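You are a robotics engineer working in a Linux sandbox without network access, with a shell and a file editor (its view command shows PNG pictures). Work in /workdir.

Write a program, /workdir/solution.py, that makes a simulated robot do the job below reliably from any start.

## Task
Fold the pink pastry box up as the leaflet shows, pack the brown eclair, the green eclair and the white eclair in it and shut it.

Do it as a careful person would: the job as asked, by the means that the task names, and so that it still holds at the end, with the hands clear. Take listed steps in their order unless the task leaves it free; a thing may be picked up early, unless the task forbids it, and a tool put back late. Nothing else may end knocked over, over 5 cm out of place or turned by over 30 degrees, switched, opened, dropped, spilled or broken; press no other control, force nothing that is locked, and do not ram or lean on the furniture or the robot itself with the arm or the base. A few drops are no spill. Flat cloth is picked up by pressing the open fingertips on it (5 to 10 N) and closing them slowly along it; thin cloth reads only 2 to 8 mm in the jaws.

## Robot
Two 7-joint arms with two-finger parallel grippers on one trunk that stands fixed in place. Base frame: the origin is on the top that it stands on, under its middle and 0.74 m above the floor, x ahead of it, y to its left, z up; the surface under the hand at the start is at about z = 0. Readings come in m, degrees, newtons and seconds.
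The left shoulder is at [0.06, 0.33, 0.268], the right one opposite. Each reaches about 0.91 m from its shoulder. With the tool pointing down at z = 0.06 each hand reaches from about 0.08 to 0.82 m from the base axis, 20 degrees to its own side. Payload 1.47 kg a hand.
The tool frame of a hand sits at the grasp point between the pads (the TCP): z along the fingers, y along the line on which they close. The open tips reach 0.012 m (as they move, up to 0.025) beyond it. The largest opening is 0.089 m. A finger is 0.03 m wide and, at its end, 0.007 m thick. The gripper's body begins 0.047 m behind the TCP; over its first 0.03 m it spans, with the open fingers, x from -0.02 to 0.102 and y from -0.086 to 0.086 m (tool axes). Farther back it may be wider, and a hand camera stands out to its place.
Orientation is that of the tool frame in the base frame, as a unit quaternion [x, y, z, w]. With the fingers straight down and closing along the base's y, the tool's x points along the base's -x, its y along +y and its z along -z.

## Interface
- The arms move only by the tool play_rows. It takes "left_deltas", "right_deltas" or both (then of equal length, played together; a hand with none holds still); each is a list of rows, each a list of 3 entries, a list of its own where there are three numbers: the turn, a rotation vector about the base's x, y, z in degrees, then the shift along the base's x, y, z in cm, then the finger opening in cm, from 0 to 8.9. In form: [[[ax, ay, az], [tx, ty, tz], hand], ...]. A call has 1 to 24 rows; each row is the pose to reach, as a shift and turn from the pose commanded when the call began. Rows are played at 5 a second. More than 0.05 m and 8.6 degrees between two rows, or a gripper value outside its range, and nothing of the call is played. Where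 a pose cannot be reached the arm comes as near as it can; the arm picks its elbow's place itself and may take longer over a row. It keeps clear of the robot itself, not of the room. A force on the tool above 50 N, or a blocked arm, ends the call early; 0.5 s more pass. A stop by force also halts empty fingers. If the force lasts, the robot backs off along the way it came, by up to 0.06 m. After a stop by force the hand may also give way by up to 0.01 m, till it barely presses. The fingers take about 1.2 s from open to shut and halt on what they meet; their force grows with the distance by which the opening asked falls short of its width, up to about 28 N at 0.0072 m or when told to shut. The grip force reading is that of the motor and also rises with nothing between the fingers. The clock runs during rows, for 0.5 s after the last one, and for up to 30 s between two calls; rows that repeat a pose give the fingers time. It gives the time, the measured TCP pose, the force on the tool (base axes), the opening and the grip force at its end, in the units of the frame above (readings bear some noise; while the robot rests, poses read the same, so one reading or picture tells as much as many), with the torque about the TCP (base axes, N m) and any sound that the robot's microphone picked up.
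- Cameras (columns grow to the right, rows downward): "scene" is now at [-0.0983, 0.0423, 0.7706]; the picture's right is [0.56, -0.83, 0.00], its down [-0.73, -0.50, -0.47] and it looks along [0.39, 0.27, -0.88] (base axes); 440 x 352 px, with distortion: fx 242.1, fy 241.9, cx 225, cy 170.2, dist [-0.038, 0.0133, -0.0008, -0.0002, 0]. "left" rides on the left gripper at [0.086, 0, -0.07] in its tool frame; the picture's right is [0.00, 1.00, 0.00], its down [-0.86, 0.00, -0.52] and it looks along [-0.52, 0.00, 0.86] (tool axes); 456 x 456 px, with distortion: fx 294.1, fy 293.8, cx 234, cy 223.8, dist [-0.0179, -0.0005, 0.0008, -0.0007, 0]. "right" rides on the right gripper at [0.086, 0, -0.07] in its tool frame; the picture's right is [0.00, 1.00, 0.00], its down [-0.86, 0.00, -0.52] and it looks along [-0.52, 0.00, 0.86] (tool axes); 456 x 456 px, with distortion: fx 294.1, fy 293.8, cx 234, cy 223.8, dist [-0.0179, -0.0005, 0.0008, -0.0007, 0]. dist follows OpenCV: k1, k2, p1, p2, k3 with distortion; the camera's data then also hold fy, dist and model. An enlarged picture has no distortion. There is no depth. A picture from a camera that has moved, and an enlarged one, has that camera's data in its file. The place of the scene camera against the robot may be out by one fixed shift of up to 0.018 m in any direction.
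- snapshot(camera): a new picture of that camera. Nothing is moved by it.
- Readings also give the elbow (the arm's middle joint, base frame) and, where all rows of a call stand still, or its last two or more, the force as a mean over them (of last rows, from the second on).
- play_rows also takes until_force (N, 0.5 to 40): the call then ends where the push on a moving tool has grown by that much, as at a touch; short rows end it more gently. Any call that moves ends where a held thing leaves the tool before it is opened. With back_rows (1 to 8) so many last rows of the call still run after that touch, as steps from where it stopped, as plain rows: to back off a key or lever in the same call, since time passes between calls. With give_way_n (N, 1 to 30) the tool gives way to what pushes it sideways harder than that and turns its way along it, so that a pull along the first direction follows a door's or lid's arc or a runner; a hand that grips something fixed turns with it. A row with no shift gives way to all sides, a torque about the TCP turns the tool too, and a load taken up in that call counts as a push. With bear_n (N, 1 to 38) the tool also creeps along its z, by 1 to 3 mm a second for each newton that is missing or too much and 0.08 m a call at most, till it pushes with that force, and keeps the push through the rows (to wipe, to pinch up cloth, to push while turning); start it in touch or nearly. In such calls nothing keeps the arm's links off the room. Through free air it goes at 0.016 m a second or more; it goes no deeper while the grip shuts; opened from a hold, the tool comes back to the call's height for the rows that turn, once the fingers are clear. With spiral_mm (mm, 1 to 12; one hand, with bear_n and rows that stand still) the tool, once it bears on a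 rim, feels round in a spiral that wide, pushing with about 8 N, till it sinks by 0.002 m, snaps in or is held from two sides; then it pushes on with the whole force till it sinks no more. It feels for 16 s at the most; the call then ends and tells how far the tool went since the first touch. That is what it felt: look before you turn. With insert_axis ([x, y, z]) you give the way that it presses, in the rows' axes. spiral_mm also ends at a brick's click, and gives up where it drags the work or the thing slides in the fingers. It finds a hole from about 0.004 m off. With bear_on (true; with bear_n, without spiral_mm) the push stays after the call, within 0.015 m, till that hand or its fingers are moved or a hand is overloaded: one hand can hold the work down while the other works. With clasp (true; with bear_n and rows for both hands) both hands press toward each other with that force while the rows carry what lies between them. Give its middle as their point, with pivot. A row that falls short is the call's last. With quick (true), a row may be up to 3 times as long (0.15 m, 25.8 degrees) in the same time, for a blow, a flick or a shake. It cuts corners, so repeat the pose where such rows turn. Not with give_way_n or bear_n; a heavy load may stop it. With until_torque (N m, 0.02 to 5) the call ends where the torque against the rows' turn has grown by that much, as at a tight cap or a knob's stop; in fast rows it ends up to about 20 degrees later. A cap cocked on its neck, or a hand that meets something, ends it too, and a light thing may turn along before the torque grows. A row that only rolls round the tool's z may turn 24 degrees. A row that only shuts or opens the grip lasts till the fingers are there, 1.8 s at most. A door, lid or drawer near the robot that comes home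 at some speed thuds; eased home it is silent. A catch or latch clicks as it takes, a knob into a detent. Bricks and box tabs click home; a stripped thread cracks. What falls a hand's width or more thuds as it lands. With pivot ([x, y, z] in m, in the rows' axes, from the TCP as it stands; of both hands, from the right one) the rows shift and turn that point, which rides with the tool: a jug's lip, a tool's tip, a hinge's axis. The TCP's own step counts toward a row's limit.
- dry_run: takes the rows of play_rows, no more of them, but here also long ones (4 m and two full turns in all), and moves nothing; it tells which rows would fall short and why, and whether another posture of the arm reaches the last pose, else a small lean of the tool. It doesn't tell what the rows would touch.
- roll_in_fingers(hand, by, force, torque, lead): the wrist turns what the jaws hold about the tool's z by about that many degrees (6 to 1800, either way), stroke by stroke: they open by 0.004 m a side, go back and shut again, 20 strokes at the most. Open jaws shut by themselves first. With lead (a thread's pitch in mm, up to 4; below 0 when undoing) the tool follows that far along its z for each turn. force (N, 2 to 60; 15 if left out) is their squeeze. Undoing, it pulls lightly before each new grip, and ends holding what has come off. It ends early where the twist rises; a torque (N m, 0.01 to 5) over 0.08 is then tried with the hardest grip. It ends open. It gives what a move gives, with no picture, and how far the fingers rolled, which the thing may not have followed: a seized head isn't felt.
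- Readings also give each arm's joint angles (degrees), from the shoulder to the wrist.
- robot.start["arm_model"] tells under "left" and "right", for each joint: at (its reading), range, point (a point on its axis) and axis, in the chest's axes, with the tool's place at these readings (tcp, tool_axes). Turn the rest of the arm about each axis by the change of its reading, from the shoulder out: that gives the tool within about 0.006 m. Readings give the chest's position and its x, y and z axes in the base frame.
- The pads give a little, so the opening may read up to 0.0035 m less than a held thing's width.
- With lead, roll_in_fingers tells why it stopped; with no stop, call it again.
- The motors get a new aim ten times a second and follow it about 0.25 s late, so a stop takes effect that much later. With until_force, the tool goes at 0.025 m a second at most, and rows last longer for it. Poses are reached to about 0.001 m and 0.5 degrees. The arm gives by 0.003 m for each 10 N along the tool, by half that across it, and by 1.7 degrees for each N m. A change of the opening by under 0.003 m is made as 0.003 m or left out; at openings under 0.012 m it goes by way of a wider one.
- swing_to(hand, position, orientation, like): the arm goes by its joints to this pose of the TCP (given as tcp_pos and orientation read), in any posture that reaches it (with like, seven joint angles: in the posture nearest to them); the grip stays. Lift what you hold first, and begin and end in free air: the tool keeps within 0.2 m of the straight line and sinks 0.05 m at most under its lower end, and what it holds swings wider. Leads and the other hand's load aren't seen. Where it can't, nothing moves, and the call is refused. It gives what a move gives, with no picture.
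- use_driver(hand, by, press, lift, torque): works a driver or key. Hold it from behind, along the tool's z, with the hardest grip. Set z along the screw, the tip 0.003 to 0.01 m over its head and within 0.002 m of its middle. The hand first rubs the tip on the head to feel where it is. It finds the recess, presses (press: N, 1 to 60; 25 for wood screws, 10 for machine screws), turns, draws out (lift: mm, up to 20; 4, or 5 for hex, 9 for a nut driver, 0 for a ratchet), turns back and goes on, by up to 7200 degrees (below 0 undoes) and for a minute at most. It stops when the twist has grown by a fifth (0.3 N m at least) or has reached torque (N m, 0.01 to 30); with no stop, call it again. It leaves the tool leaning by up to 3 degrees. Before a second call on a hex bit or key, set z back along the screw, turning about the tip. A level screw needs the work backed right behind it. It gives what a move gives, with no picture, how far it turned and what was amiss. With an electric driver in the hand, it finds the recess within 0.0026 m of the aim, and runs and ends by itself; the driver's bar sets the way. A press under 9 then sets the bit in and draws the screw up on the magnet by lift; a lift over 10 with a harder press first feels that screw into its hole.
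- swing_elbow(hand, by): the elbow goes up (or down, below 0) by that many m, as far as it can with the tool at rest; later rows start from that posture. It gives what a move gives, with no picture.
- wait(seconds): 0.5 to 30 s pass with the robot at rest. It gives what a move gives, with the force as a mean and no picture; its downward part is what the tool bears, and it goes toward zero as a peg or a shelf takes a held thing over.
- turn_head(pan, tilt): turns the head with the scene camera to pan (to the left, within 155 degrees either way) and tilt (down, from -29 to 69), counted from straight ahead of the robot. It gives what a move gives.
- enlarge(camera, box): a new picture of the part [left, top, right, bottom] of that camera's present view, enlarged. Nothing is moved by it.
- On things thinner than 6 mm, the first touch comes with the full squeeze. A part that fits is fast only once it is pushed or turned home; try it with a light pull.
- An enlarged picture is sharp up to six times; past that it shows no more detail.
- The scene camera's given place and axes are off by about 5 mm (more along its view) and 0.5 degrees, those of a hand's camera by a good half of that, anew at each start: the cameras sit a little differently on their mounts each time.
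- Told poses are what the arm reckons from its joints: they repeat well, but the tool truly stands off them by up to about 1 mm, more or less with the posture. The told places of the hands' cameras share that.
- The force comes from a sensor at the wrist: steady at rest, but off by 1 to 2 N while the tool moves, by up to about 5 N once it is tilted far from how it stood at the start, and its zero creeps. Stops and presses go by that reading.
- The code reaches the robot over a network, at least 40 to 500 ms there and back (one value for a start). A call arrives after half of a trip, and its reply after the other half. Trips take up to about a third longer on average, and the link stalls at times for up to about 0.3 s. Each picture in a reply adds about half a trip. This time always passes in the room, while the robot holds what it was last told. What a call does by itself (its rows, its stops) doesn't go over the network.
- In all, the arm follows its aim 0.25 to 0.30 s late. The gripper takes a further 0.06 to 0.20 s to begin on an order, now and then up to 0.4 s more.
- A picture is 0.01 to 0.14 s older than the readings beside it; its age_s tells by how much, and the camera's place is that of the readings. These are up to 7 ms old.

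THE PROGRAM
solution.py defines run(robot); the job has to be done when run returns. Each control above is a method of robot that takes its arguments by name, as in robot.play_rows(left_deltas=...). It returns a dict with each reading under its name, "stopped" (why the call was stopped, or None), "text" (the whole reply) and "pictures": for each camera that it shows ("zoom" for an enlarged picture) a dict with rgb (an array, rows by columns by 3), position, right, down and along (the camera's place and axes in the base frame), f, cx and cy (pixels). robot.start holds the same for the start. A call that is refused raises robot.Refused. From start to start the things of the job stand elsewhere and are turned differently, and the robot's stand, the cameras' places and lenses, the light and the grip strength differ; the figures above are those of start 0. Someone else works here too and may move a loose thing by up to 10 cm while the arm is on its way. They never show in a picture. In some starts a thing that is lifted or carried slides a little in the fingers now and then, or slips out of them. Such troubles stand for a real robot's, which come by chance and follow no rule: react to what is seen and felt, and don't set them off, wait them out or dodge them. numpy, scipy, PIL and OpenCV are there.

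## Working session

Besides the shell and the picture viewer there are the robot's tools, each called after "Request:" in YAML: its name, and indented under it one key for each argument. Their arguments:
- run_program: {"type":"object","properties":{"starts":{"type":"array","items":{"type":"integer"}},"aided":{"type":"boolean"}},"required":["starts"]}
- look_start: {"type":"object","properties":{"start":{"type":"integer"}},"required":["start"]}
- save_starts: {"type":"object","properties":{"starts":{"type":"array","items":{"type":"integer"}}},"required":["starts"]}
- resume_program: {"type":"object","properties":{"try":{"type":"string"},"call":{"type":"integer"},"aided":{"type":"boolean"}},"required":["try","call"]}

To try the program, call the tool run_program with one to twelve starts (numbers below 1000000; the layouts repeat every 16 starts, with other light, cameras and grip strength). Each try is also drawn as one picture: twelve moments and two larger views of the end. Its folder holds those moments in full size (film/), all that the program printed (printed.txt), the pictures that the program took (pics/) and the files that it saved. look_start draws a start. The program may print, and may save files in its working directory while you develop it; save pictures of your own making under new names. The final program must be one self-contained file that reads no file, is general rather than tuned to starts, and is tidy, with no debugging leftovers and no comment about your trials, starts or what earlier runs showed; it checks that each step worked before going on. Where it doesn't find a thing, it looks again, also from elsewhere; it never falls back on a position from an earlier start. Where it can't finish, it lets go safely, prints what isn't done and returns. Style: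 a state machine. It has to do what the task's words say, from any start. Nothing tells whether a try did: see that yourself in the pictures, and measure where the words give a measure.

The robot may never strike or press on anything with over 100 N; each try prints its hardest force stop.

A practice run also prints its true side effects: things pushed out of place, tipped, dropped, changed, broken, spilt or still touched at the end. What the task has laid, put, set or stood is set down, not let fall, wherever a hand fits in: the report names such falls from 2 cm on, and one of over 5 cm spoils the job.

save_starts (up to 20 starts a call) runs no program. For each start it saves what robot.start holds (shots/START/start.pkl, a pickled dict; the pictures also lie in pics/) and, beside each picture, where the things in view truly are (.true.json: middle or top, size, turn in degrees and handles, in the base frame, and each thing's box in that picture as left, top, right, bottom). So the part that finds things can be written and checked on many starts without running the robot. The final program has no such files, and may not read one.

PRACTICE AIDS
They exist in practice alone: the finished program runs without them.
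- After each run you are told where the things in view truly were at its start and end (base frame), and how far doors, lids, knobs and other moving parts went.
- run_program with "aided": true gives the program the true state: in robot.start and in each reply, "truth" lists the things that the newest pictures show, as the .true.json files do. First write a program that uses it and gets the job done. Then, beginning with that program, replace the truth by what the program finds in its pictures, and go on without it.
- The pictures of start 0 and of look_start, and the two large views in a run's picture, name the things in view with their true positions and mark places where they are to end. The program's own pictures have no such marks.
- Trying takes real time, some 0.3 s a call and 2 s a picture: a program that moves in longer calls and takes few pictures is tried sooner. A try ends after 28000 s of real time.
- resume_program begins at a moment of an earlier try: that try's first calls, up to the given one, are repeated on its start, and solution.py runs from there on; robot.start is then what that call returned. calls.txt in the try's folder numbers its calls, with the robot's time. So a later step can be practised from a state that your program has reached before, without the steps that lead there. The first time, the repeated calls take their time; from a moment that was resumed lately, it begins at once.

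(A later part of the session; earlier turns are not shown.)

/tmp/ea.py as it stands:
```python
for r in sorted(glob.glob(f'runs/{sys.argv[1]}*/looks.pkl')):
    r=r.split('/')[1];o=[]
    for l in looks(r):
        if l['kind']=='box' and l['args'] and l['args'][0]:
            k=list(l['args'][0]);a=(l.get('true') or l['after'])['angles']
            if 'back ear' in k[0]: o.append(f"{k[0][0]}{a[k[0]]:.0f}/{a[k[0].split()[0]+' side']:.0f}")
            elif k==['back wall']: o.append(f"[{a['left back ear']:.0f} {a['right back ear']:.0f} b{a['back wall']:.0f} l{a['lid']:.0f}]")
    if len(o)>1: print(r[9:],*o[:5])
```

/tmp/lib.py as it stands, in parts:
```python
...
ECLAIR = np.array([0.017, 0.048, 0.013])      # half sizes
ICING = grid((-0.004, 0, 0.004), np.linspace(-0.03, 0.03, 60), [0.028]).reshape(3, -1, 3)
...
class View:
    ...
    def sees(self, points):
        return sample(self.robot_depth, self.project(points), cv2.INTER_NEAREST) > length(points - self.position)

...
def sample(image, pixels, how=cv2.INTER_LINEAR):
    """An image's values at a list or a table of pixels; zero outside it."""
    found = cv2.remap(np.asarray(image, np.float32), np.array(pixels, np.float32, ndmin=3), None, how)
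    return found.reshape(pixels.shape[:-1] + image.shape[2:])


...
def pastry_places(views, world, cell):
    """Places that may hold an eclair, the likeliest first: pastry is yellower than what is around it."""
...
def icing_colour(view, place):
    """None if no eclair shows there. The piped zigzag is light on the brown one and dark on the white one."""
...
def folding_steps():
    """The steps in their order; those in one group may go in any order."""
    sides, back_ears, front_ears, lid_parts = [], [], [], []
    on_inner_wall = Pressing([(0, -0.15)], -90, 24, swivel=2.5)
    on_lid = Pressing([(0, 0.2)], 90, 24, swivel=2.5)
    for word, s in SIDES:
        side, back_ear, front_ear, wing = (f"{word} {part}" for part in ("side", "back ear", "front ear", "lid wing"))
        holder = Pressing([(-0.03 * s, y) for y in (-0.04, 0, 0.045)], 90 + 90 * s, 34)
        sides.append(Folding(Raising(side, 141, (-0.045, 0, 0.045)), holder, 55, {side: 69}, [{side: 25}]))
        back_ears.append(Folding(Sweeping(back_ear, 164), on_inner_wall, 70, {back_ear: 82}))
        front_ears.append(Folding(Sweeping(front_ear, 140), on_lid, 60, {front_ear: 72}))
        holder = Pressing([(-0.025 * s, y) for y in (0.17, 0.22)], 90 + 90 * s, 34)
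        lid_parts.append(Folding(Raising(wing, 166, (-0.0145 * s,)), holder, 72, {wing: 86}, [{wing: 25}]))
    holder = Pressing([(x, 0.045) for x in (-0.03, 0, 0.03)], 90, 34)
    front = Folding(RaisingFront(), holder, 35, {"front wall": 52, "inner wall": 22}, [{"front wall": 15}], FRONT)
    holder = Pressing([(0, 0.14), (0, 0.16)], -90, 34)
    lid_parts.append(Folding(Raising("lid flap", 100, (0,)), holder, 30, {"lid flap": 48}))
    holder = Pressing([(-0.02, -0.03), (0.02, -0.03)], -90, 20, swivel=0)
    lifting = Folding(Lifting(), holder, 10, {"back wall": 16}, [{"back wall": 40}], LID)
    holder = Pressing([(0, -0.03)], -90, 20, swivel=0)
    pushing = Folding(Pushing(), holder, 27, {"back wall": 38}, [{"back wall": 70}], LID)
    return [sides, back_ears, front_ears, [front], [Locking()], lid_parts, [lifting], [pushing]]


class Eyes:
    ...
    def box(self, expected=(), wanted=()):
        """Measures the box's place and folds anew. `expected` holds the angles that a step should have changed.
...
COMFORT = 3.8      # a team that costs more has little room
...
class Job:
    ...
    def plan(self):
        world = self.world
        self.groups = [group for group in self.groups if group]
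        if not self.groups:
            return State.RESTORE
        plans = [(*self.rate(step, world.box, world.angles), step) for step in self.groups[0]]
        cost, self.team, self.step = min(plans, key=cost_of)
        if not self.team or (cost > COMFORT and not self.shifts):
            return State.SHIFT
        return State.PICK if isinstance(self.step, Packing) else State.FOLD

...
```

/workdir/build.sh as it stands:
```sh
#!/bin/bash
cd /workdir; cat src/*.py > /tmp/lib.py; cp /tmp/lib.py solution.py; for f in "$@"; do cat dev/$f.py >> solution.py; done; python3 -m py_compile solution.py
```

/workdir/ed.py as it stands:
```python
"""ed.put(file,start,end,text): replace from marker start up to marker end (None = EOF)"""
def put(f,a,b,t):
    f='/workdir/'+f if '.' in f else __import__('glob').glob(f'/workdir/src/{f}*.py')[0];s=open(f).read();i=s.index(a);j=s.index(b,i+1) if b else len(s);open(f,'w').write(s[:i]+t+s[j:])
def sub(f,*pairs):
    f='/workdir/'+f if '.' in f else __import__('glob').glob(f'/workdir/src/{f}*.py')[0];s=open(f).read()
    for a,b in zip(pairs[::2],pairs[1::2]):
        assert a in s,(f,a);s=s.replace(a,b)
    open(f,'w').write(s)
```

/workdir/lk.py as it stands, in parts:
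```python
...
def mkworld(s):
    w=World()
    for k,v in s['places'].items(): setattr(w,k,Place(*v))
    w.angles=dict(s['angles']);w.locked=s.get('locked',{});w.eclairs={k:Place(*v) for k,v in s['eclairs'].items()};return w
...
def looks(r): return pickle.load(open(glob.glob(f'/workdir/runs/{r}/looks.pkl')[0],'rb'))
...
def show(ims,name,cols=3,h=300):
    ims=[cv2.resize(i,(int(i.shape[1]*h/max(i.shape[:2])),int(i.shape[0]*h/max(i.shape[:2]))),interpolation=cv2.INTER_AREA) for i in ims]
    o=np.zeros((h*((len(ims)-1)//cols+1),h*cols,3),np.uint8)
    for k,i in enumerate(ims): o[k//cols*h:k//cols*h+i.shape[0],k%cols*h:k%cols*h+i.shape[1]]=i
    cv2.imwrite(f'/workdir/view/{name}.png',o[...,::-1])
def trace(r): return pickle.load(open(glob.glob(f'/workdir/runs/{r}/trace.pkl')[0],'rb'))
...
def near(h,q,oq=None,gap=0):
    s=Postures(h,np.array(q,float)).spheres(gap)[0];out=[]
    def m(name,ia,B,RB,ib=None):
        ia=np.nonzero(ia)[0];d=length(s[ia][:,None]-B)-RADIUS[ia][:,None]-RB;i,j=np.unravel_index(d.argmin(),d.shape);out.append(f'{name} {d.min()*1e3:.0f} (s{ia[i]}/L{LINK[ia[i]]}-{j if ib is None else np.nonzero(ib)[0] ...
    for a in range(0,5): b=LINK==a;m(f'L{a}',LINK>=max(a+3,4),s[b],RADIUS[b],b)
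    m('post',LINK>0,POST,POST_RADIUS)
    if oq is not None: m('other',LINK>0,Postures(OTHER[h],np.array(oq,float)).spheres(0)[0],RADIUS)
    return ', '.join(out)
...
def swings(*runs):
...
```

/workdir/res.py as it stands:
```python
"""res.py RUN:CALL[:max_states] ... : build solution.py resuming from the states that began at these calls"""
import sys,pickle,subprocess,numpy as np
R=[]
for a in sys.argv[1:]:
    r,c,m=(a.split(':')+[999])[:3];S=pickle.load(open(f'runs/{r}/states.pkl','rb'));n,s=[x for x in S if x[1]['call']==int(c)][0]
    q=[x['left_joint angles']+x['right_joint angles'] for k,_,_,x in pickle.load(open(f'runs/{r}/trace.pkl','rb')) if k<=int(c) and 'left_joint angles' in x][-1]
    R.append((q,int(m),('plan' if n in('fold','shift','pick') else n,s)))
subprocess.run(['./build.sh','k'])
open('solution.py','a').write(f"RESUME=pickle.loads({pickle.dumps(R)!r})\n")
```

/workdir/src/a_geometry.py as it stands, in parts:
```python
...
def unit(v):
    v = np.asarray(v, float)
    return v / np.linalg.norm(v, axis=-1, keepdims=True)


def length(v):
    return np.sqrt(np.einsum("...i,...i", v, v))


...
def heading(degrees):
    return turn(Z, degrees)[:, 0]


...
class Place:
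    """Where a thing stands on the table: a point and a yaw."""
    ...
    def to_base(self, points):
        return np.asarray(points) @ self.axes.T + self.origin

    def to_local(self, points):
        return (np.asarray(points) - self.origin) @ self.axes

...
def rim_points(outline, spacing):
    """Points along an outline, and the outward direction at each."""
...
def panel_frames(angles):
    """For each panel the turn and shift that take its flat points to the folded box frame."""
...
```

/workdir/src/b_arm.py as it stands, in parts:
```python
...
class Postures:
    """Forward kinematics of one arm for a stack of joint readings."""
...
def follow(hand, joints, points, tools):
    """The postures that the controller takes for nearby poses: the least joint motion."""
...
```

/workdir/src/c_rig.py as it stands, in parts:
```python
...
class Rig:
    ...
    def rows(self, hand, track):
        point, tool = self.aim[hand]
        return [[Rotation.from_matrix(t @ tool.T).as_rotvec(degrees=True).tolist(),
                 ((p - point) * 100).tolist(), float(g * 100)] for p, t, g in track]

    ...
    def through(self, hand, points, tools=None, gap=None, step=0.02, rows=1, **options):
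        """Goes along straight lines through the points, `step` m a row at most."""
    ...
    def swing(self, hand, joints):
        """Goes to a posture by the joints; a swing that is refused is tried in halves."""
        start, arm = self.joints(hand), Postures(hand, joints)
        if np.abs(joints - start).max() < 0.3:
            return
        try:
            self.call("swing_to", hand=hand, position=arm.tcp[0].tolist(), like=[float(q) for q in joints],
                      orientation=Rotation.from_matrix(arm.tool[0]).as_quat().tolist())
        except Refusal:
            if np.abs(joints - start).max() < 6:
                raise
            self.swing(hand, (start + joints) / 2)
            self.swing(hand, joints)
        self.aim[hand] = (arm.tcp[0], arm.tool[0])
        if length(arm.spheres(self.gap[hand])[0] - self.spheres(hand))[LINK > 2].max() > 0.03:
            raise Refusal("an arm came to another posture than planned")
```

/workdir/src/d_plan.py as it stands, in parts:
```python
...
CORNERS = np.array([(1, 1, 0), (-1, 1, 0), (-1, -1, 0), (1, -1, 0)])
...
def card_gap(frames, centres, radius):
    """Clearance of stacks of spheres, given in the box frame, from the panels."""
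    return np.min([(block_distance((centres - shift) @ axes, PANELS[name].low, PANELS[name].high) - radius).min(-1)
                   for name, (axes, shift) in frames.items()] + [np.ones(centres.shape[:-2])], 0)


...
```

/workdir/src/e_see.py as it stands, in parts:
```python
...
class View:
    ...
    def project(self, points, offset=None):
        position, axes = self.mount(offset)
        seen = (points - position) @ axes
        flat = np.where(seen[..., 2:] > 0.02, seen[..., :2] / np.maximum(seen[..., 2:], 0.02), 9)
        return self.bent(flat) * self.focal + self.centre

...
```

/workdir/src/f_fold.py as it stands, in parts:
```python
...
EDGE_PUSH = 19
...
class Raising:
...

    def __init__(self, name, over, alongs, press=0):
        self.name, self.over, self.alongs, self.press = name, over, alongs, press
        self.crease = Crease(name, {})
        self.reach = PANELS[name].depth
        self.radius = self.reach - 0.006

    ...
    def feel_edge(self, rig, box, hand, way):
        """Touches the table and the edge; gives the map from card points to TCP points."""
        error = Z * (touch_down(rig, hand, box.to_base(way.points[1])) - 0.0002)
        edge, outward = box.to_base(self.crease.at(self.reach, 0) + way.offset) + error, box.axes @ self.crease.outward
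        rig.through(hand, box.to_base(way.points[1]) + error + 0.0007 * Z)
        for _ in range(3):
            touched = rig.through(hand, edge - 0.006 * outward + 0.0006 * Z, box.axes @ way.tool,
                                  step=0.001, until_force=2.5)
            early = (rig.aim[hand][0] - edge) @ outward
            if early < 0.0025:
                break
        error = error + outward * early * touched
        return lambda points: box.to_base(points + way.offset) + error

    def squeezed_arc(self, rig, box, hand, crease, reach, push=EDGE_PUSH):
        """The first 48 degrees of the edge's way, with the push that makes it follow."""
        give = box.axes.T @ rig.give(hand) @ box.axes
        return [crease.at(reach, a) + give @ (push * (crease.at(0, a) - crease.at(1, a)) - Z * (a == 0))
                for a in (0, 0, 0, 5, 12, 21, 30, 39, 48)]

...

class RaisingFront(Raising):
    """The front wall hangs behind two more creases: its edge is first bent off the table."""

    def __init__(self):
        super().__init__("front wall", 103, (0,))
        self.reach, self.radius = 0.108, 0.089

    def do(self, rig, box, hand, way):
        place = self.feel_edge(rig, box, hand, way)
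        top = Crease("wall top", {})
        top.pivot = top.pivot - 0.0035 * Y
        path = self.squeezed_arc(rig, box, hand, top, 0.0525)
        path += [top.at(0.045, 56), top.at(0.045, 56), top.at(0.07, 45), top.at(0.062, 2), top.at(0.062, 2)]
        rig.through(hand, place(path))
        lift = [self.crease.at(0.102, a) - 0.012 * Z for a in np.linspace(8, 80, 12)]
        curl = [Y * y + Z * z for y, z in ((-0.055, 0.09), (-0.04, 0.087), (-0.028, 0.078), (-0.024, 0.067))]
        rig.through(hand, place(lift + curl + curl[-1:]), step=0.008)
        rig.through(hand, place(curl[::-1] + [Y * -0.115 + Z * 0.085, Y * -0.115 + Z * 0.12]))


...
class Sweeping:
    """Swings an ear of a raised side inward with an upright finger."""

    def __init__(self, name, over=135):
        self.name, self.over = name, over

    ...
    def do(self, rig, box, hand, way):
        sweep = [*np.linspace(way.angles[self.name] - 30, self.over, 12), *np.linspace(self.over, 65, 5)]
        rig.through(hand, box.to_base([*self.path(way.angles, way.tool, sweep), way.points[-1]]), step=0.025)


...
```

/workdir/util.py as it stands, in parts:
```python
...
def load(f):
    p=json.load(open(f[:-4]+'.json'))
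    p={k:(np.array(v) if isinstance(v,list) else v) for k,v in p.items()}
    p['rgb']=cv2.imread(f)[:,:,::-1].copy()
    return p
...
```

```bash
cd /workdir; ./py <<'E'
R=[r.split('/')[1] for r in sorted(glob.glob('runs/06[89]*/trace.pkl'))];B=[s for s in swings(*R) if s['bad']];last=0
for s in B:
    a=Postures(s['h'],s['q'])
    if np.abs(s['q']-last).max()>12: print(s['r'][9:],s['n'],s['h'][0],*np.int32(s['q']),'|','REF' if s['refused'] else int(np.abs(s['got']-s['q']).max()),'|',*np.int32(a.tcp[0]*100),'e',*np.int32(a.elbow[0]*100),'>',*np.int32(Postures(s['h'],s['got']).elbow[0]*100),*[x.replace(' (','(') for x in near(s['h'],s['q'],s['o']).split(', ')[-2:] if int(x.split()[1])<90])
    last=s['q']
ims=[]
for l in looks('069_start42'):
    if l['kind']=='eclairs' and l['pics']:
        a,b=l['before']['eclairs'].get('white'),l['after']['eclairs'].get('white')
        if a is not None and length(a[:2]-b[:2])>.02:
            p=l['pics'][-1];v=V(p,l['before']['offsets']);im=rgb(p).copy();q=Place(*b);print(p['call'],a,b)
            cv2.polylines(im,[np.int32(v.project(q.to_base(CORNERS*[.017,.05,0]+.015*Z)))],True,(0,255,0),1);ims.append(im)
show(ims[:2],'a',2,300)
E
sed -n 1,84p src/e_see.py
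```

```text
18 278 l 74 -65 -49 164 -45 75 68 | 4 | 27 23 14 e 2 58 42 > 1 56 43
24 538 l -52 -42 67 97 -78 -9 33 | 19 | 48 -14 59 e -1 15 49 > 1 22 54 post 76(s16/L3-12) other 52(s40/L7-40)
25 636 l 100 -42 40 85 121 5 -113 | 70 | -33 28 90 e 5 50 51 > 11 39 55
30 223 l 44 -31 -20 102 44 67 65 | 32 | 39 9 65 e 0 41 54 > -2 35 55
31 306 l 44 -23 7 82 11 88 -79 | REF | 24 0 62 e 0 37 55 > 2 38 55
31 306 l 57 -22 11 89 17 73 -81 | REF | 13 -10 62 e 1 37 55 > 2 38 55 other 26(s47/L7-22)
32 101 l 60 -61 39 103 0 112 -111 | 18 | -7 16 50 e -8 52 44 > -1 51 49 post 86(s44/L7-14)
32 481 l 41 -15 -24 91 -40 63 -75 | 154 | 58 33 60 e 5 36 56 > 13 47 51
35 76 r 94 -41 -60 129 -23 95 131 | 5 | 32 -22 23 e 12 -50 50 > 10 -48 52
35 79 r 122 -47 -80 147 -31 84 132 | 6 | 20 -18 10 e 21 -48 47 > 19 -46 49
35 87 r 129 -86 -81 143 -49 108 156 | 7 | 20 -18 10 e 28 -52 29 > 27 -52 33
35 129 l -26 -29 89 154 -70 -39 156 | 6 | 11 -8 10 e -4 21 52 > -2 23 53 post 37(s37/L7-1)
35 146 r 48 -27 6 100 70 70 -84 | 22 | 10 10 69 e 0 -39 55 > -4 -35 54
37 491 l -17 -28 28 100 -40 64 113 | 76 | 49 30 64 e -2 27 54 > 3 40 55 other 60(s8/L2-38)
38 128 l 105 -30 -78 113 -21 96 104 | 5 | 40 24 24 e 14 45 52 > 13 43 53 other 71(s5/L1-38)
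38 276 l 107 -56 -70 139 -54 77 42 | 4 | 38 17 16 e 17 53 44 > 16 52 46
38 277 l 82 -52 -69 146 -46 77 83 | 4 | 35 29 12 e 8 55 46 > 7 53 48
38 278 l 57 -47 -69 153 -39 76 124 | 5 | 28 37 9 e 0 52 48 > 0 50 49
39 107 l 118 -34 -71 117 -23 97 59 | 4 | 34 15 25 e 17 44 51 > 16 42 52
39 365 l 39 -29 -27 100 48 66 -59 | 104 | 44 16 66 e 0 41 54 > 3 21 54
39 700 r 57 23 60 53 -23 120 -114 | REF | 3 13 47 e 9 -18 52 > 8 -15 50 post 53(s40/L7-13) other 43(s36/L7-16)
42 140 l 130 -48 -86 77 81 91 -116 | REF | 47 15 75 e 23 46 46 > 25 43 46
42 144 l 117 -53 -73 124 151 24 -131 | 8 | 54 0 44 e 20 50 45 > 18 49 48
42 146 l 112 -52 -74 129 145 11 -127 | 9 | 51 2 34 e 19 51 45 > 17 50 47
42 197 l 129 -41 -67 149 94 -61 -5 | 4 | 40 15 17 e 21 43 50 > 19 42 51
42 199 l 136 -39 -57 148 22 -71 -9 | 6 | 36 -4 51 e 21 41 51 > 23 41 49 other 65(s42/L7-32)
42 250 l 65 -34 -46 109 -56 0 -108 | 71 | 56 24 72 e 3 46 53 > 5 33 56
43 243 l 69 -49 -72 150 -42 79 124 | 5 | 30 35 9 e 3 54 46 > 3 52 48 other 32(s42/L7-37)
53 155 r 106 -34 -60 145 -33 61 121 | 4 | 30 -9 14 e 14 -45 52 > 12 -44 53
53 156 r 137 -43 -79 144 -51 59 124 | 5 | 26 -2 10 e 23 -42 48 > 21 -41 50
478 [ 0.063  0.517 -1.969] [  0.369   0.084 126.281]
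501 [  0.369   0.084 126.281] [  0.374   0.119 114.188]
548 [  0.374   0.117 112.5  ] [ 0.233  0.036 20.25 ]


# ---------------------------------------------------------------- seeing

ECLAIR = np.array([0.017, 0.048, 0.013])      # half sizes
ICING = grid((-0.004, 0, 0.004), np.linspace(-0.03, 0.03, 60), [0.028]).reshape(3, -1, 3)
PINK = 0.3


class View:
    """A picture, its camera, and how far away the robot's own parts are in it."""

    def __init__(self, camera, picture, hulls, offset):
        self.camera, self.offset = camera, offset
        self.position = np.array(picture["position"])
        self.axes = np.array([picture["right"], picture["down"], picture["along"]]).T
        self.focal = np.array([picture["f"], picture.get("fy", picture["f"])])
        self.centre = np.array([picture["cx"], picture["cy"]])
        self.lens = picture.get("dist", [0] * 5)
        self.light = np.log(cv2.GaussianBlur(np.asarray(picture["rgb"], np.float32), (0, 0), 0.7) + 3)
        red, green, blue = np.moveaxis(self.light, -1, 0)
        self.pink = np.minimum(red + blue - 2 * green, 1.5 * (red - green))
        self.pixels = np.moveaxis(np.indices(red.shape)[::-1], 0, -1)
        rays = self.rays(self.pixels[1::4, 1::4] + 0.5)
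        centres, radius = self.own_parts(hulls)
        centres = centres - self.position
        outside = length(centres) > radius + 0.012
        along = rays @ centres[outside].T
        hit = (along > 0) & (length(centres[outside]) ** 2 - along ** 2 < radius[outside] ** 2)
        self.robot_depth = cv2.resize(np.where(hit, along, 9).min(-1).astype(np.float32), red.shape[::-1],
                                      interpolation=cv2.INTER_NEAREST)

    @staticmethod
    def own_parts(hulls):
        """Spheres round the post, the arms, the fingers' links and the arms' feet."""
        parts = [(POST[:-4], POST_RADIUS[:-4] - 0.004)]
        for hull in hulls:
            parts += [(hull, RADIUS + np.where(LINK < 7, 0.008, 0.005)), ((hull[-6:-4] + hull[-4:-2]) / 2, [0.025] * 2),
                      (hull[0] * [1, 1, 0] - np.outer((0, 0.07), X), [0.07, 0.045])]
        return (np.concatenate(part) for part in zip(*parts))

    def mount(self, offset=None):
        """The camera's true place and axes: shifts in the base's and in its own axes, and a turn."""
        offset = self.offset if offset is None else offset
        position = self.position + offset[:3] + self.axes @ offset[3:6]
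        return position, self.axes @ Rotation.from_rotvec(offset[6:]).as_matrix()

    def bent(self, flat):
        k1, k2, p1, p2, k3 = self.lens
        r2 = np.minimum(length(flat)[..., None] ** 2, 3)
        return flat * (1 + r2 * (k1 + r2 * (k2 + r2 * k3)) + 2 * (flat @ [p2, p1])[..., None]) + r2 * [p2, p1]

    def project(self, points, offset=None):
        position, axes = self.mount(offset)
        seen = (points - position) @ axes
        flat = np.where(seen[..., 2:] > 0.02, seen[..., :2] / np.maximum(seen[..., 2:], 0.02), 9)
        return self.bent(flat) * self.focal + self.centre

    def rays(self, pixels):
        flat = goal = (pixels - self.centre) / self.focal
        for _ in range(3):
            flat = flat + goal - self.bent(flat)
        return unit(np.concatenate([flat, np.ones_like(flat[..., :1])], -1)) @ self.mount()[1].T

    def on_level(self, pixels, height):
        position, rays = self.mount()[0], self.rays(pixels)
        return position + rays * (height - position[2]) / np.minimum(rays[..., 2:], -1e-3)

    def sees(self, points):
        return sample(self.robot_depth, self.project(points), cv2.INTER_NEAREST) > length(points - self.position)

    def uncovered(self, leaflet=None, box=None):
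        """The pixels that show neither the robot nor the things given."""
        mask = self.robot_depth > 8
        if box:
            mask &= ~ndimage.binary_dilation(box.depth(self.mount()[0], self.rays(self.pixels)) < 8, iterations=4)
        if leaflet:
            axes, foot = leaflet.axes @ turn(X, LEAFLET_SLOPE), leaflet.to_base(-LEAFLET * Y)
            eye, rays = (self.mount()[0] - foot) @ axes, self.rays(self.pixels) @ axes
            far = -eye[2] / rays[..., 2]
            x, y, _ = np.moveaxis(eye + rays * far[..., None], -1, 0)
            mask &= ~((far > 0) & (np.abs(x) < LEAFLET[0] + 0.01) & (y > 0) & (y < LEAFLET_FACE + 0.01))
        return mask
```

View /workdir/view/a.png

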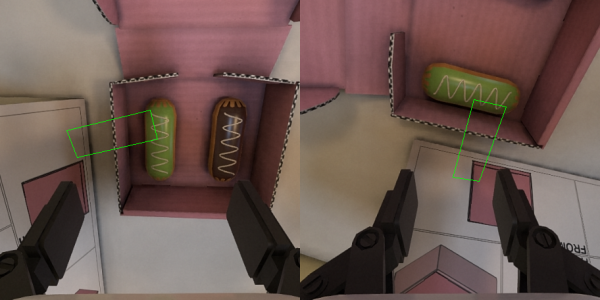

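```bash
cd /workdir; python3 - <<'E'
from ed import *
put('f','    def squeezed_arc','class RaisingFront','''    def squeezed_arc(self, rig, box, hand, crease, reach, angles=(0, 0, 0, 5, 12, 21, 30, 39, 48)):
        """The edge's way through the angles, with the push that makes it follow."""
        give = box.axes.T @ rig.give(hand) @ box.axes
        return np.array([crease.at(reach, a) + give @ (EDGE_PUSH * (crease.at(0, a) - crease.at(1, a)) - Z * (a == 0))
                         for a in angles])

    def do(self, rig, box, hand, way):
        """A first stroke leaves the edge off the table, so that the second can take it well above the fingertip."""
        place, at = self.feel_edge(rig, box, hand, way), self.crease.at
        arc = functools.partial(self.squeezed_arc, rig, box, hand, self.crease, self.reach)
        rig.through(hand, place([*arc(), *(at(self.reach + 0.007, a) for a in (44, 32, 20, 6))]))
        over = [at(self.radius - 0.002 * (a < 70 or a > 125), a) for a in np.linspace(57, self.over, 12)]
        rig.through(hand, place([*(arc((18, 24, 32, 40, 48)) - 0.009 * Z), *over, over[-1]]))
        back = [at(self.radius, a) for a in np.linspace(self.over, self.over * 0.47, 6)[1:]]
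        rig.through(hand, [*place([*back, at(self.reach + 0.01, self.over * 0.47)]), box.to_base(way.points[-1])])


''')
sub('f','def __init__(self, name, over, alongs, press=0):\n        self.name, self.over, self.alongs, self.press = name, over, alongs, press','def __init__(self, name, over, alongs):\n        self.name, self.over, self.alongs = name, over, alongs',
'''        path = self.squeezed_arc(rig, box, hand, top, 0.0525)
        path += [top.at(0.045, 56), top.at(0.045, 56), top.at(0.07, 45), top.at(0.062, 2), top.at(0.062, 2)]
        rig.through(hand, place(path))''','''        under = [top.at(0.045, 56), top.at(0.045, 56), top.at(0.07, 45), top.at(0.062, 2), top.at(0.062, 2)]
        rig.through(hand, place([*self.squeezed_arc(rig, box, hand, top, 0.0525), *under]))''',
'return lambda points: box.to_base(points + way.offset) + error','return lambda points: box.to_base(np.add(points, way.offset)) + error',
'def __init__(self, name, over=135):\n        self.name, self.over = name, over','def __init__(self, name, over, dwell=0):\n        self.name, self.over, self.dwell = name, over, dwell',
'sweep = [*np.linspace(way.angles[self.name] - 30, self.over, 12), *np.linspace(self.over, 65, 5)]','sweep = [*np.linspace(way.angles[self.name] - 30, self.over, 12), *[self.over] * self.dwell,\n                 *np.linspace(self.over, 65, 5)]')
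sub('g','Sweeping(back_ear, 164), on_inner_wall, 70, {back_ear: 82}','Sweeping(back_ear, 170, dwell=3), on_inner_wall, 78, {back_ear: 86}')
sub('c','''        point, tool = self.aim[hand]
        return [[Rotation.from_matrix(t @ tool.T).as_rotvec(degrees=True).tolist(),
                 ((p - point) * 100).tolist(), float(g * 100)] for p, t, g in track]''','''        """The rows for a track; their turns go on past half a circle without a jump."""
        (origin, axes), rows, last = self.aim[hand], [], 0
        for point, tool, gap in track:
            twist = Rotation.from_matrix(tool @ axes.T).as_rotvec(degrees=True)
            last = twist - 360 * unit(twist) if length(twist - last) > 200 else twist
            rows.append([last.tolist(), ((point - origin) * 100).tolist(), float(gap * 100)])
        return rows''','.max() > 0.03:','.max() > 0.06:')
sub('j','if not self.team or (cost > COMFORT and not self.shifts):','if cost > COMFORT + 2.5 * self.shifts:')
E
./build.sh k; cat > /tmp/te3.py <<'E'
rows=[]
ends=[heading(a)*ECLAIR[0]+Y*np.sign(180-a)*(ECLAIR[1]-ECLAIR[0]) for a in range(15,360,30)];rim,outward=rim_points(np.array(ends)+.015*Z,.009)
for r in sorted(glob.glob('runs/06[6-9]*/looks.pkl'))[int(sys.argv[1])::2]:
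  r=r.split('/')[1]
  for k,l in enumerate(x for x in looks(r) if x['kind']=='eclairs'):
    if not l['pics'] or l['pics'][-1]['camera']=='scene': continue
    w=mkworld(l['before']);p=l['pics'][-1];v=V(p,l['before']['offsets'])
    if not p['truth'] and r!='069_start42': continue
    T=[t['centre'][:2] for t in p['truth'] if t['name']=='eclair'] if p['truth'] else [(.194,.508),(.128,.513),(.062,.518),(.235,.037),(.328,.075)]
    yellow,span=v.light@np.float32([.3,.7,-1]),int(.045*v.focal[0]/v.position[2]);baked=yellow-ndimage.grey_opening(ndimage.gaussian_filter(yellow,2),span)
    for pl in pastry_places([v],w,.004):
        c=icing_colour(v,pl);d=min([length(pl.origin[:2]-t) for t in T]+[9])
        b=sample(baked,v.project(pl.to_base(rim+np.arange(-.006,.003,.001)[:,None,None]*outward))).max(0)
        li=ndimage.median_filter(sample(v.light,v.project(pl.to_base(ICING))),(3,13,1))
        rows.append((f'{r}.{k}',c,d,np.percentile(b,30),np.ptp(li@(-1,2,-1)),np.ptp(li.mean(-1)),card_gap(panel_frames(w.angles),w.box.to_local(pl.to_base(ICING[1])),0),v.sees(pl.to_base(ICING*(4,1.6,.7))).mean()))
pickle.dump(rows,open(f'/tmp/te3_{sys.argv[1]}.pkl','wb'))
E
(echo "from lk import *"; cat /tmp/te3.py) > /tmp/te3r.py; for i in 0 1; do OMP_NUM_THREADS=1 PYTHONPATH=$PYTHONPATH:/workdir nohup python3 /tmp/te3r.py $i > /tmp/te3_$i.out 2>&1 & done; sleep 3
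for s in 35 37 38 44; do grep -h "^FOLD\|^SHIFT" runs/069_start$s/log.txt | head -n 9 | awk '{printf "%s%s ",$2,$4}'; echo; done
```

```text
#50 #68ls #84ls #94rs #120rs #136rs #176ls #209 #234rbe 
#48rs #77 #101ls #129rbe #145 #163 #181lbe #199lfe #222 
#72ls #99 #122rs #150rs #174rbe #190lbe #206lfe #224 #243rfe 
#58rs #85 #112ls #143ls #169 #195ls #219rbe #235 #254lbe 
```

```bash
cd /workdir; cat /tmp/te3_*.out; python3 res.py 069_start44:112:5 069_start38:122:3 069_start37:129:4
```

```text
(no output)
```

Request:
resume_program:
  try: "069_start44"
  call: 112
  aided: true

```text
start 44: the program ran to its end; ended at 372 s after 96 calls; force stops 0; side effects: none; picture: runs/070_start44/film.png
truly, at the start (base frame, m): pink pastry box middle [0.128, -0.177, 0.002], turned 25.0 degrees; eclair middle [0.082, -0.585, 0.017], turned 114.0 degrees; pink pastry box inside top [0.127, -0.175, 0.003], turned 25.0 degrees; eclair middle [0.051, -0.526, 0.017], turned 117.0 degrees; eclair middle [0.021, -0.468, 0.017], turned 120.0 degrees; eclair tray middle [0.051, -0.526, 0.005], turned 117.0 degrees; pink pastry box right side middle [0.22, -0.134, 0.002], turned to -0.0 degrees (shut 90.0, open 0.0); pink pastry box right front ear middle [0.26, -0.22, 0.002], turned to -0.0 degrees (shut 90.0, open 0.0); pink pastry box right back ear middle [0.18, -0.048, 0.002], turned to 0.0 degrees (shut 90.0, open 0.0); pink pastry box right lid wing middle [0.131, 0.031, 0.002], turned to 0.0 degrees (shut 90.0, open 0.0); pink pastry box front wall middle [0.167, -0.263, 0.002], turned to -0.0 degrees (shut 90.0, open 0.0); pink pastry box wall top middle [0.179, -0.289, 0.002], turned to -0.0 degrees (shut 90.0, open 0.0); pink pastry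 box inner wall middle [0.191, -0.315, 0.002], turned to 0.0 degrees (shut 90.0, open 0.0); pink pastry box back wall middle [0.088, -0.091, 0.002], turned to -0.0 degrees (shut 90.0, open 0.0)
truly, at the end (base frame, m): pink pastry box middle [0.179, -0.167, 0.002], turned 27.0 degrees; eclair middle [0.082, -0.585, 0.017], turned 114.0 degrees; pink pastry box inside top [0.179, -0.165, 0.003], turned 27.0 degrees; pink pastry box left back ear middle [0.092, -0.135, 0.038], turned to 85.4 degrees (shut 90.0, open 0.0); pink pastry box inner wall middle [0.249, -0.302, 0.002], turned to 0.5 degrees (shut 90.0, open 0.0); pink pastry box wall top middle [0.236, -0.277, 0.002], turned to -0.5 degrees (shut 90.0, open 0.0); pink pastry box back wall middle [0.136, -0.083, 0.002], turned to 0.0 degrees (shut 90.0, open 0.0); pink pastry box left side middle [0.1, -0.207, 0.024], turned to 61.7 degrees (shut 90.0, open 0.0); pink pastry box front wall middle [0.223, -0.251, 0.002], turned to -0.1 degrees (shut 90.0, open 0.0); pink pastry box left lid wing middle [0.013, -0.042, 0.002], turned to -0.0 degrees (shut 90.0, open 0.0); pink pastry box right back ear middle [0.205, -0.077, 0.038], turned to 85.5 degrees (shut 90.0, open 0.0); pink pastry box right front ear middle [0.302, -0.21, 0.024], turned to -1.0 degrees (shut 90.0, open 0.0); pink pastry box left front ear middle [0.144, -0.292, 0.024], turned to -0.9 degrees (shut 90.0, open 0.0); pink pastry box lid middle [0.095, -0.003, 0.002], turned to 0.0 degrees (shut 90.0, open 0.0); pink pastry box right side middle [0.259, -0.126, 0.024], turned to 60.6 degrees (shut 90.0, open 0.0); pink pastry box right lid wing middle [0.175, 0.041, 0.002], turned to 0.0 degrees (shut 90.0, open 0.0)
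truly, parts that move: pink pastry box right side turns from 90 (shut) to 0 (open) degrees: -0 at the start, -0 to 134.8 on the way, 60.6 at the end; pink pastry box right front ear turns from 90 (shut) to 0 (open) degrees: -0 at the start, -1.1 to -0 on the way, -1 at the end; pink pastry box right back ear turns from 90 (shut) to 0 (open) degrees: 0 at the start, -1.1 to 85.5 on the way, 85.5 at the end; pink pastry box right lid wing turns from 90 (shut) to 0 (open) degrees: 0 at the start, 0 to 0 on the way, 0 at the end; pink pastry box front wall turns from 90 (shut) to 0 (open) degrees: -0 at the start, -0.1 to 0.1 on the way, -0.1 at the end; pink pastry box wall top turns from 90 (shut) to 0 (open) degrees: -0 at the start, -0.5 to -0 on the way, -0.5 at the end; pink pastry box inner wall turns from 90 (shut) to 0 (open) degrees: 0 at the start, 0 to 0.6 on the way, 0.5 at the end; pink pastry box back wall turns from 90 (shut) to 0 (open) degrees: -0 at the start, -0.1 to 0.2 on the way, 0 at the end
Not done: folding the left front ear, folding the right front ear, folding the front wall, folding the inner wall, folding the left lid wing, folding the right lid wing, folding the lid flap, folding the back wall, packing the brown eclair, packing the green eclair, making room for the last eclair, packing the white eclair, folding the lid
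```

Request:
resume_program:
  try: "069_start38"
  call: 122
  aided: true

```text
start 38: the program ran to its end; ended at 338 s after 62 calls; force stops 0; side effects: none; picture: runs/071_start38/film.png
truly, at the start (base frame, m): pink pastry box middle [0.221, 0.262, 0.002], turned 137.0 degrees; eclair middle [0.453, 0.391, 0.017], turned 106.0 degrees; pink pastry box inside top [0.22, 0.261, 0.003], turned 137.0 degrees; eclair middle [0.432, 0.453, 0.017], turned 109.0 degrees; eclair middle [0.411, 0.516, 0.017], turned 112.0 degrees; leaflet middle [0.324, 0.03, 0.133], turned -140.0 degrees; eclair tray middle [0.432, 0.453, 0.005], turned 109.0 degrees; pink pastry box inner wall middle [0.326, 0.373, 0.002], turned to 0.0 degrees (shut 90.0, open 0.0); pink pastry box left side middle [0.296, 0.192, 0.002], turned to -0.0 degrees (shut 90.0, open 0.0); pink pastry box left back ear middle [0.231, 0.124, 0.002], turned to 0.0 degrees (shut 90.0, open 0.0); pink pastry box wall top middle [0.306, 0.352, 0.002], turned to -0.0 degrees (shut 90.0, open 0.0); pink pastry box left front ear middle [0.361, 0.261, 0.002], turned to -0.0 degrees (shut 90.0, open 0.0); pink pastry box front wall middle [0.286, 0.331, 0.002], turned to -0.0 degrees (shut 90.0, open 0.0); pink pastry box left lid wing middle [0.159, 0.063, 0.002], turned to 0.0 degrees (shut 90.0, open 0.0); pink pastry box back wall middle [0.156, 0.193, 0.002], turned to -0.0 degrees (shut 90.0, open 0.0); door lever middle [0.442, 0.953, 0.281], turned to -0.0 degrees (shut 0.0, open 40.0)
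truly, at the end (base frame, m): pink pastry box middle [0.275, 0.228, 0.002], turned -153.0 degrees; pink pastry box inside top [0.276, 0.226, 0.003], turned -153.0 degrees; eclair middle [0.432, 0.454, 0.017], turned 109.0 degrees; pink pastry box left back ear middle [0.362, 0.195, 0.037], turned to 84.3 degrees (shut 90.0, open 0.0); pink pastry box inner wall middle [0.207, 0.364, 0.002], turned to 0.3 degrees (shut 90.0, open 0.0); pink pastry box left front ear middle [0.312, 0.353, 0.024], turned to -1.1 degrees (shut 90.0, open 0.0); pink pastry box back wall middle [0.317, 0.143, 0.002], turned to -0.0 degrees (shut 90.0, open 0.0); pink pastry box wall top middle [0.22, 0.339, 0.002], turned to -0.3 degrees (shut 90.0, open 0.0); pink pastry box left side middle [0.354, 0.267, 0.024], turned to 61.9 degrees (shut 90.0, open 0.0); pink pastry box left lid wing middle [0.44, 0.101, 0.002], turned to 0.0 degrees (shut 90.0, open 0.0); pink pastry box front wall middle [0.233, 0.313, 0.002], turned to -0.0 degrees (shut 90.0, open 0.0); pink pastry box right back ear middle [0.25, 0.14, 0.037], turned to 86.7 degrees (shut 90.0, open 0.0); pink pastry box lid middle [0.357, 0.063, 0.002], turned to 0.0 degrees (shut 90.0, open 0.0); pink pastry box right front ear middle [0.151, 0.272, 0.023], turned to -8.5 degrees (shut 90.0, open 0.0); pink pastry box right side middle [0.197, 0.189, 0.025], turned to 64.8 degrees (shut 90.0, open 0.0); pink pastry box right lid wing middle [0.277, 0.02, 0.002], turned to 0.0 degrees (shut 90.0, open 0.0)
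truly, parts that move: pink pastry box inner wall turns from 90 (shut) to 0 (open) degrees: 0 at the start, 0 to 0.4 on the way, 0.3 at the end; pink pastry box left side turns from 90 (shut) to 0 (open) degrees: -0 at the start, -0 to 135.6 on the way, 61.9 at the end; pink pastry box left back ear turns from 90 (shut) to 0 (open) degrees: 0 at the start, -1.9 to 84.3 on the way, 84.3 at the end; pink pastry box wall top turns from 90 (shut) to 0 (open) degrees: -0 at the start, -0.4 to -0 on the way, -0.3 at the end; pink pastry box left front ear turns from 90 (shut) to 0 (open) degrees: -0 at the start, -2 to -0 on the way, -1.1 at the end; pink pastry box front wall turns from 90 (shut) to 0 (open) degrees: -0 at the start, -0 to 0.2 on the way, -0 at the end; pink pastry box left lid wing turns from 90 (shut) to 0 (open) degrees: 0 at the start, 0 to 0 on the way, 0 at the end; pink pastry box back wall turns from 90 (shut) to 0 (open) degrees: -0 at the start, -0.1 to 0.1 on the way, -0 at the end
Not done: folding the left front ear, folding the right front ear, folding the front wall, folding the inner wall, folding the left lid wing, folding the right lid wing, folding the lid flap, folding the back wall, packing the brown eclair, packing the green eclair, making room for the last eclair, packing the white eclair, folding the lid, putting the leaflet back
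```

```bash
cd /workdir; for r in $(ls runs | tail -n 2); do echo $r; cat runs/$r/log.txt | tr '\n' '|' | cut -c1-700; echo; done; ./py '07' < /tmp/ea.py; ./py <<'E'
rows=sum((pickle.load(open(f,'rb')) for f in glob.glob('/tmp/te3_?.pkl')),[])
for c in('brown','green','white'):
    a=np.array([x[3:7] for x in rows if x[1]==c and x[2]<.012]);print(c,len(a),np.percentile(a,[0,3,97,100],axis=0).T.round(3).tolist())
for x in rows:
    if x[1] and x[2]>=.012: print(x[:2],np.array(x[2:]))
a=np.array([x[3:7] for x in rows if x[2]>=.012 and x[7]>.88]);print(len(a),np.percentile(a[:,0],[50,80,90,97,100]))
E
```

```text
070_start44
FOLD #114 t212 ls 2|  box  ls=22 |TROUBLE folding the left side has not worked fold:2387|RECOVER #144 t270 |FOLD #147 t270 ls 2|  box  ls=70 |FOLD #171 t315 rbe 1|  box  rs=63 rbe=85 |FOLD #191 t346 lbe 1|  box  ls=63 lbe=86 |SHIFT #208 t372 |END t372 real 430 left 14|

071_start38
FOLD #124 t240 rs 1|  box (274 228 -153.5) rs=72 rfe=-7 |FOLD #150 t287 rbe 1|  box  rbe=88 |FOLD #167 t313 lbe 1|  box  ls=63 lbe=85 rs=66 |FOLD #184 t338 lfe 1|END t338 real 295 left 14|

44 r86/61 l85/62
38 r87/65 l84/62
brown 80 [[0.158, 0.218, 0.518, 0.543], [0.14, 0.177, 0.332, 0.369], [0.363, 0.394, 1.09, 1.223], [0.024, 0.024, 0.387, 0.538]]
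green 93 [[0.332, 0.403, 0.727, 0.758], [0.226, 0.32, 0.679, 0.79], [0.148, 0.215, 0.526, 0.78], [0.023, 0.023, 0.53, 0.567]]
white 87 [[0.03, 0.047, 0.361, 0.425], [0.027, 0.035, 0.119, 0.203], [0.127, 0.167, 0.535, 0.69], [0.023, 0.025, 0.476, 0.547]]
('069_start42.3', 'brown') [0.013 0.459 0.321 0.988 0.025 1.   ]
('069_start42.5', 'green') [0.014 0.588 0.492 0.462 0.025 1.   ]
('069_start42.5', 'brown') [0.013 0.439 0.334 0.995 0.025 0.972]
('069_start42.5', 'white') [ 0.042  0.048  0.582  0.795 -0.001  1.   ]
('069_start42.5', 'white') [ 0.052  0.044  0.599  0.944 -0.001  0.989]
('069_start42.6', 'white') [0.063 0.021 0.515 0.49  0.001 0.95 ]
('069_start42.7', 'white') [0.063 0.015 0.478 0.652 0.001 0.95 ]
222 [0.02  0.044 0.087 0.224 0.588]
```

```bash
cd /workdir && ls && wc -l src/*.py
```

```text
__pycache__
build.sh
d.sh
dev
dry.py
ed.py
fake.py
last.sh
lay.py
lays.py
lg.py
lg.sh
lk.py
mk.sh
mont.py
pics
py
res.py
runs
shots
solution.py
src
src_068
start0
topdown.py
util.py
view
   199 src/a_geometry.py
   131 src/b_arm.py
   130 src/c_rig.py
   302 src/d_plan.py
   381 src/e_see.py
   397 src/f_fold.py
   169 src/g_stage.py
   179 src/h_eyes.py
   300 src/i_move.py
   271 src/j_job.py
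  2459 total
```

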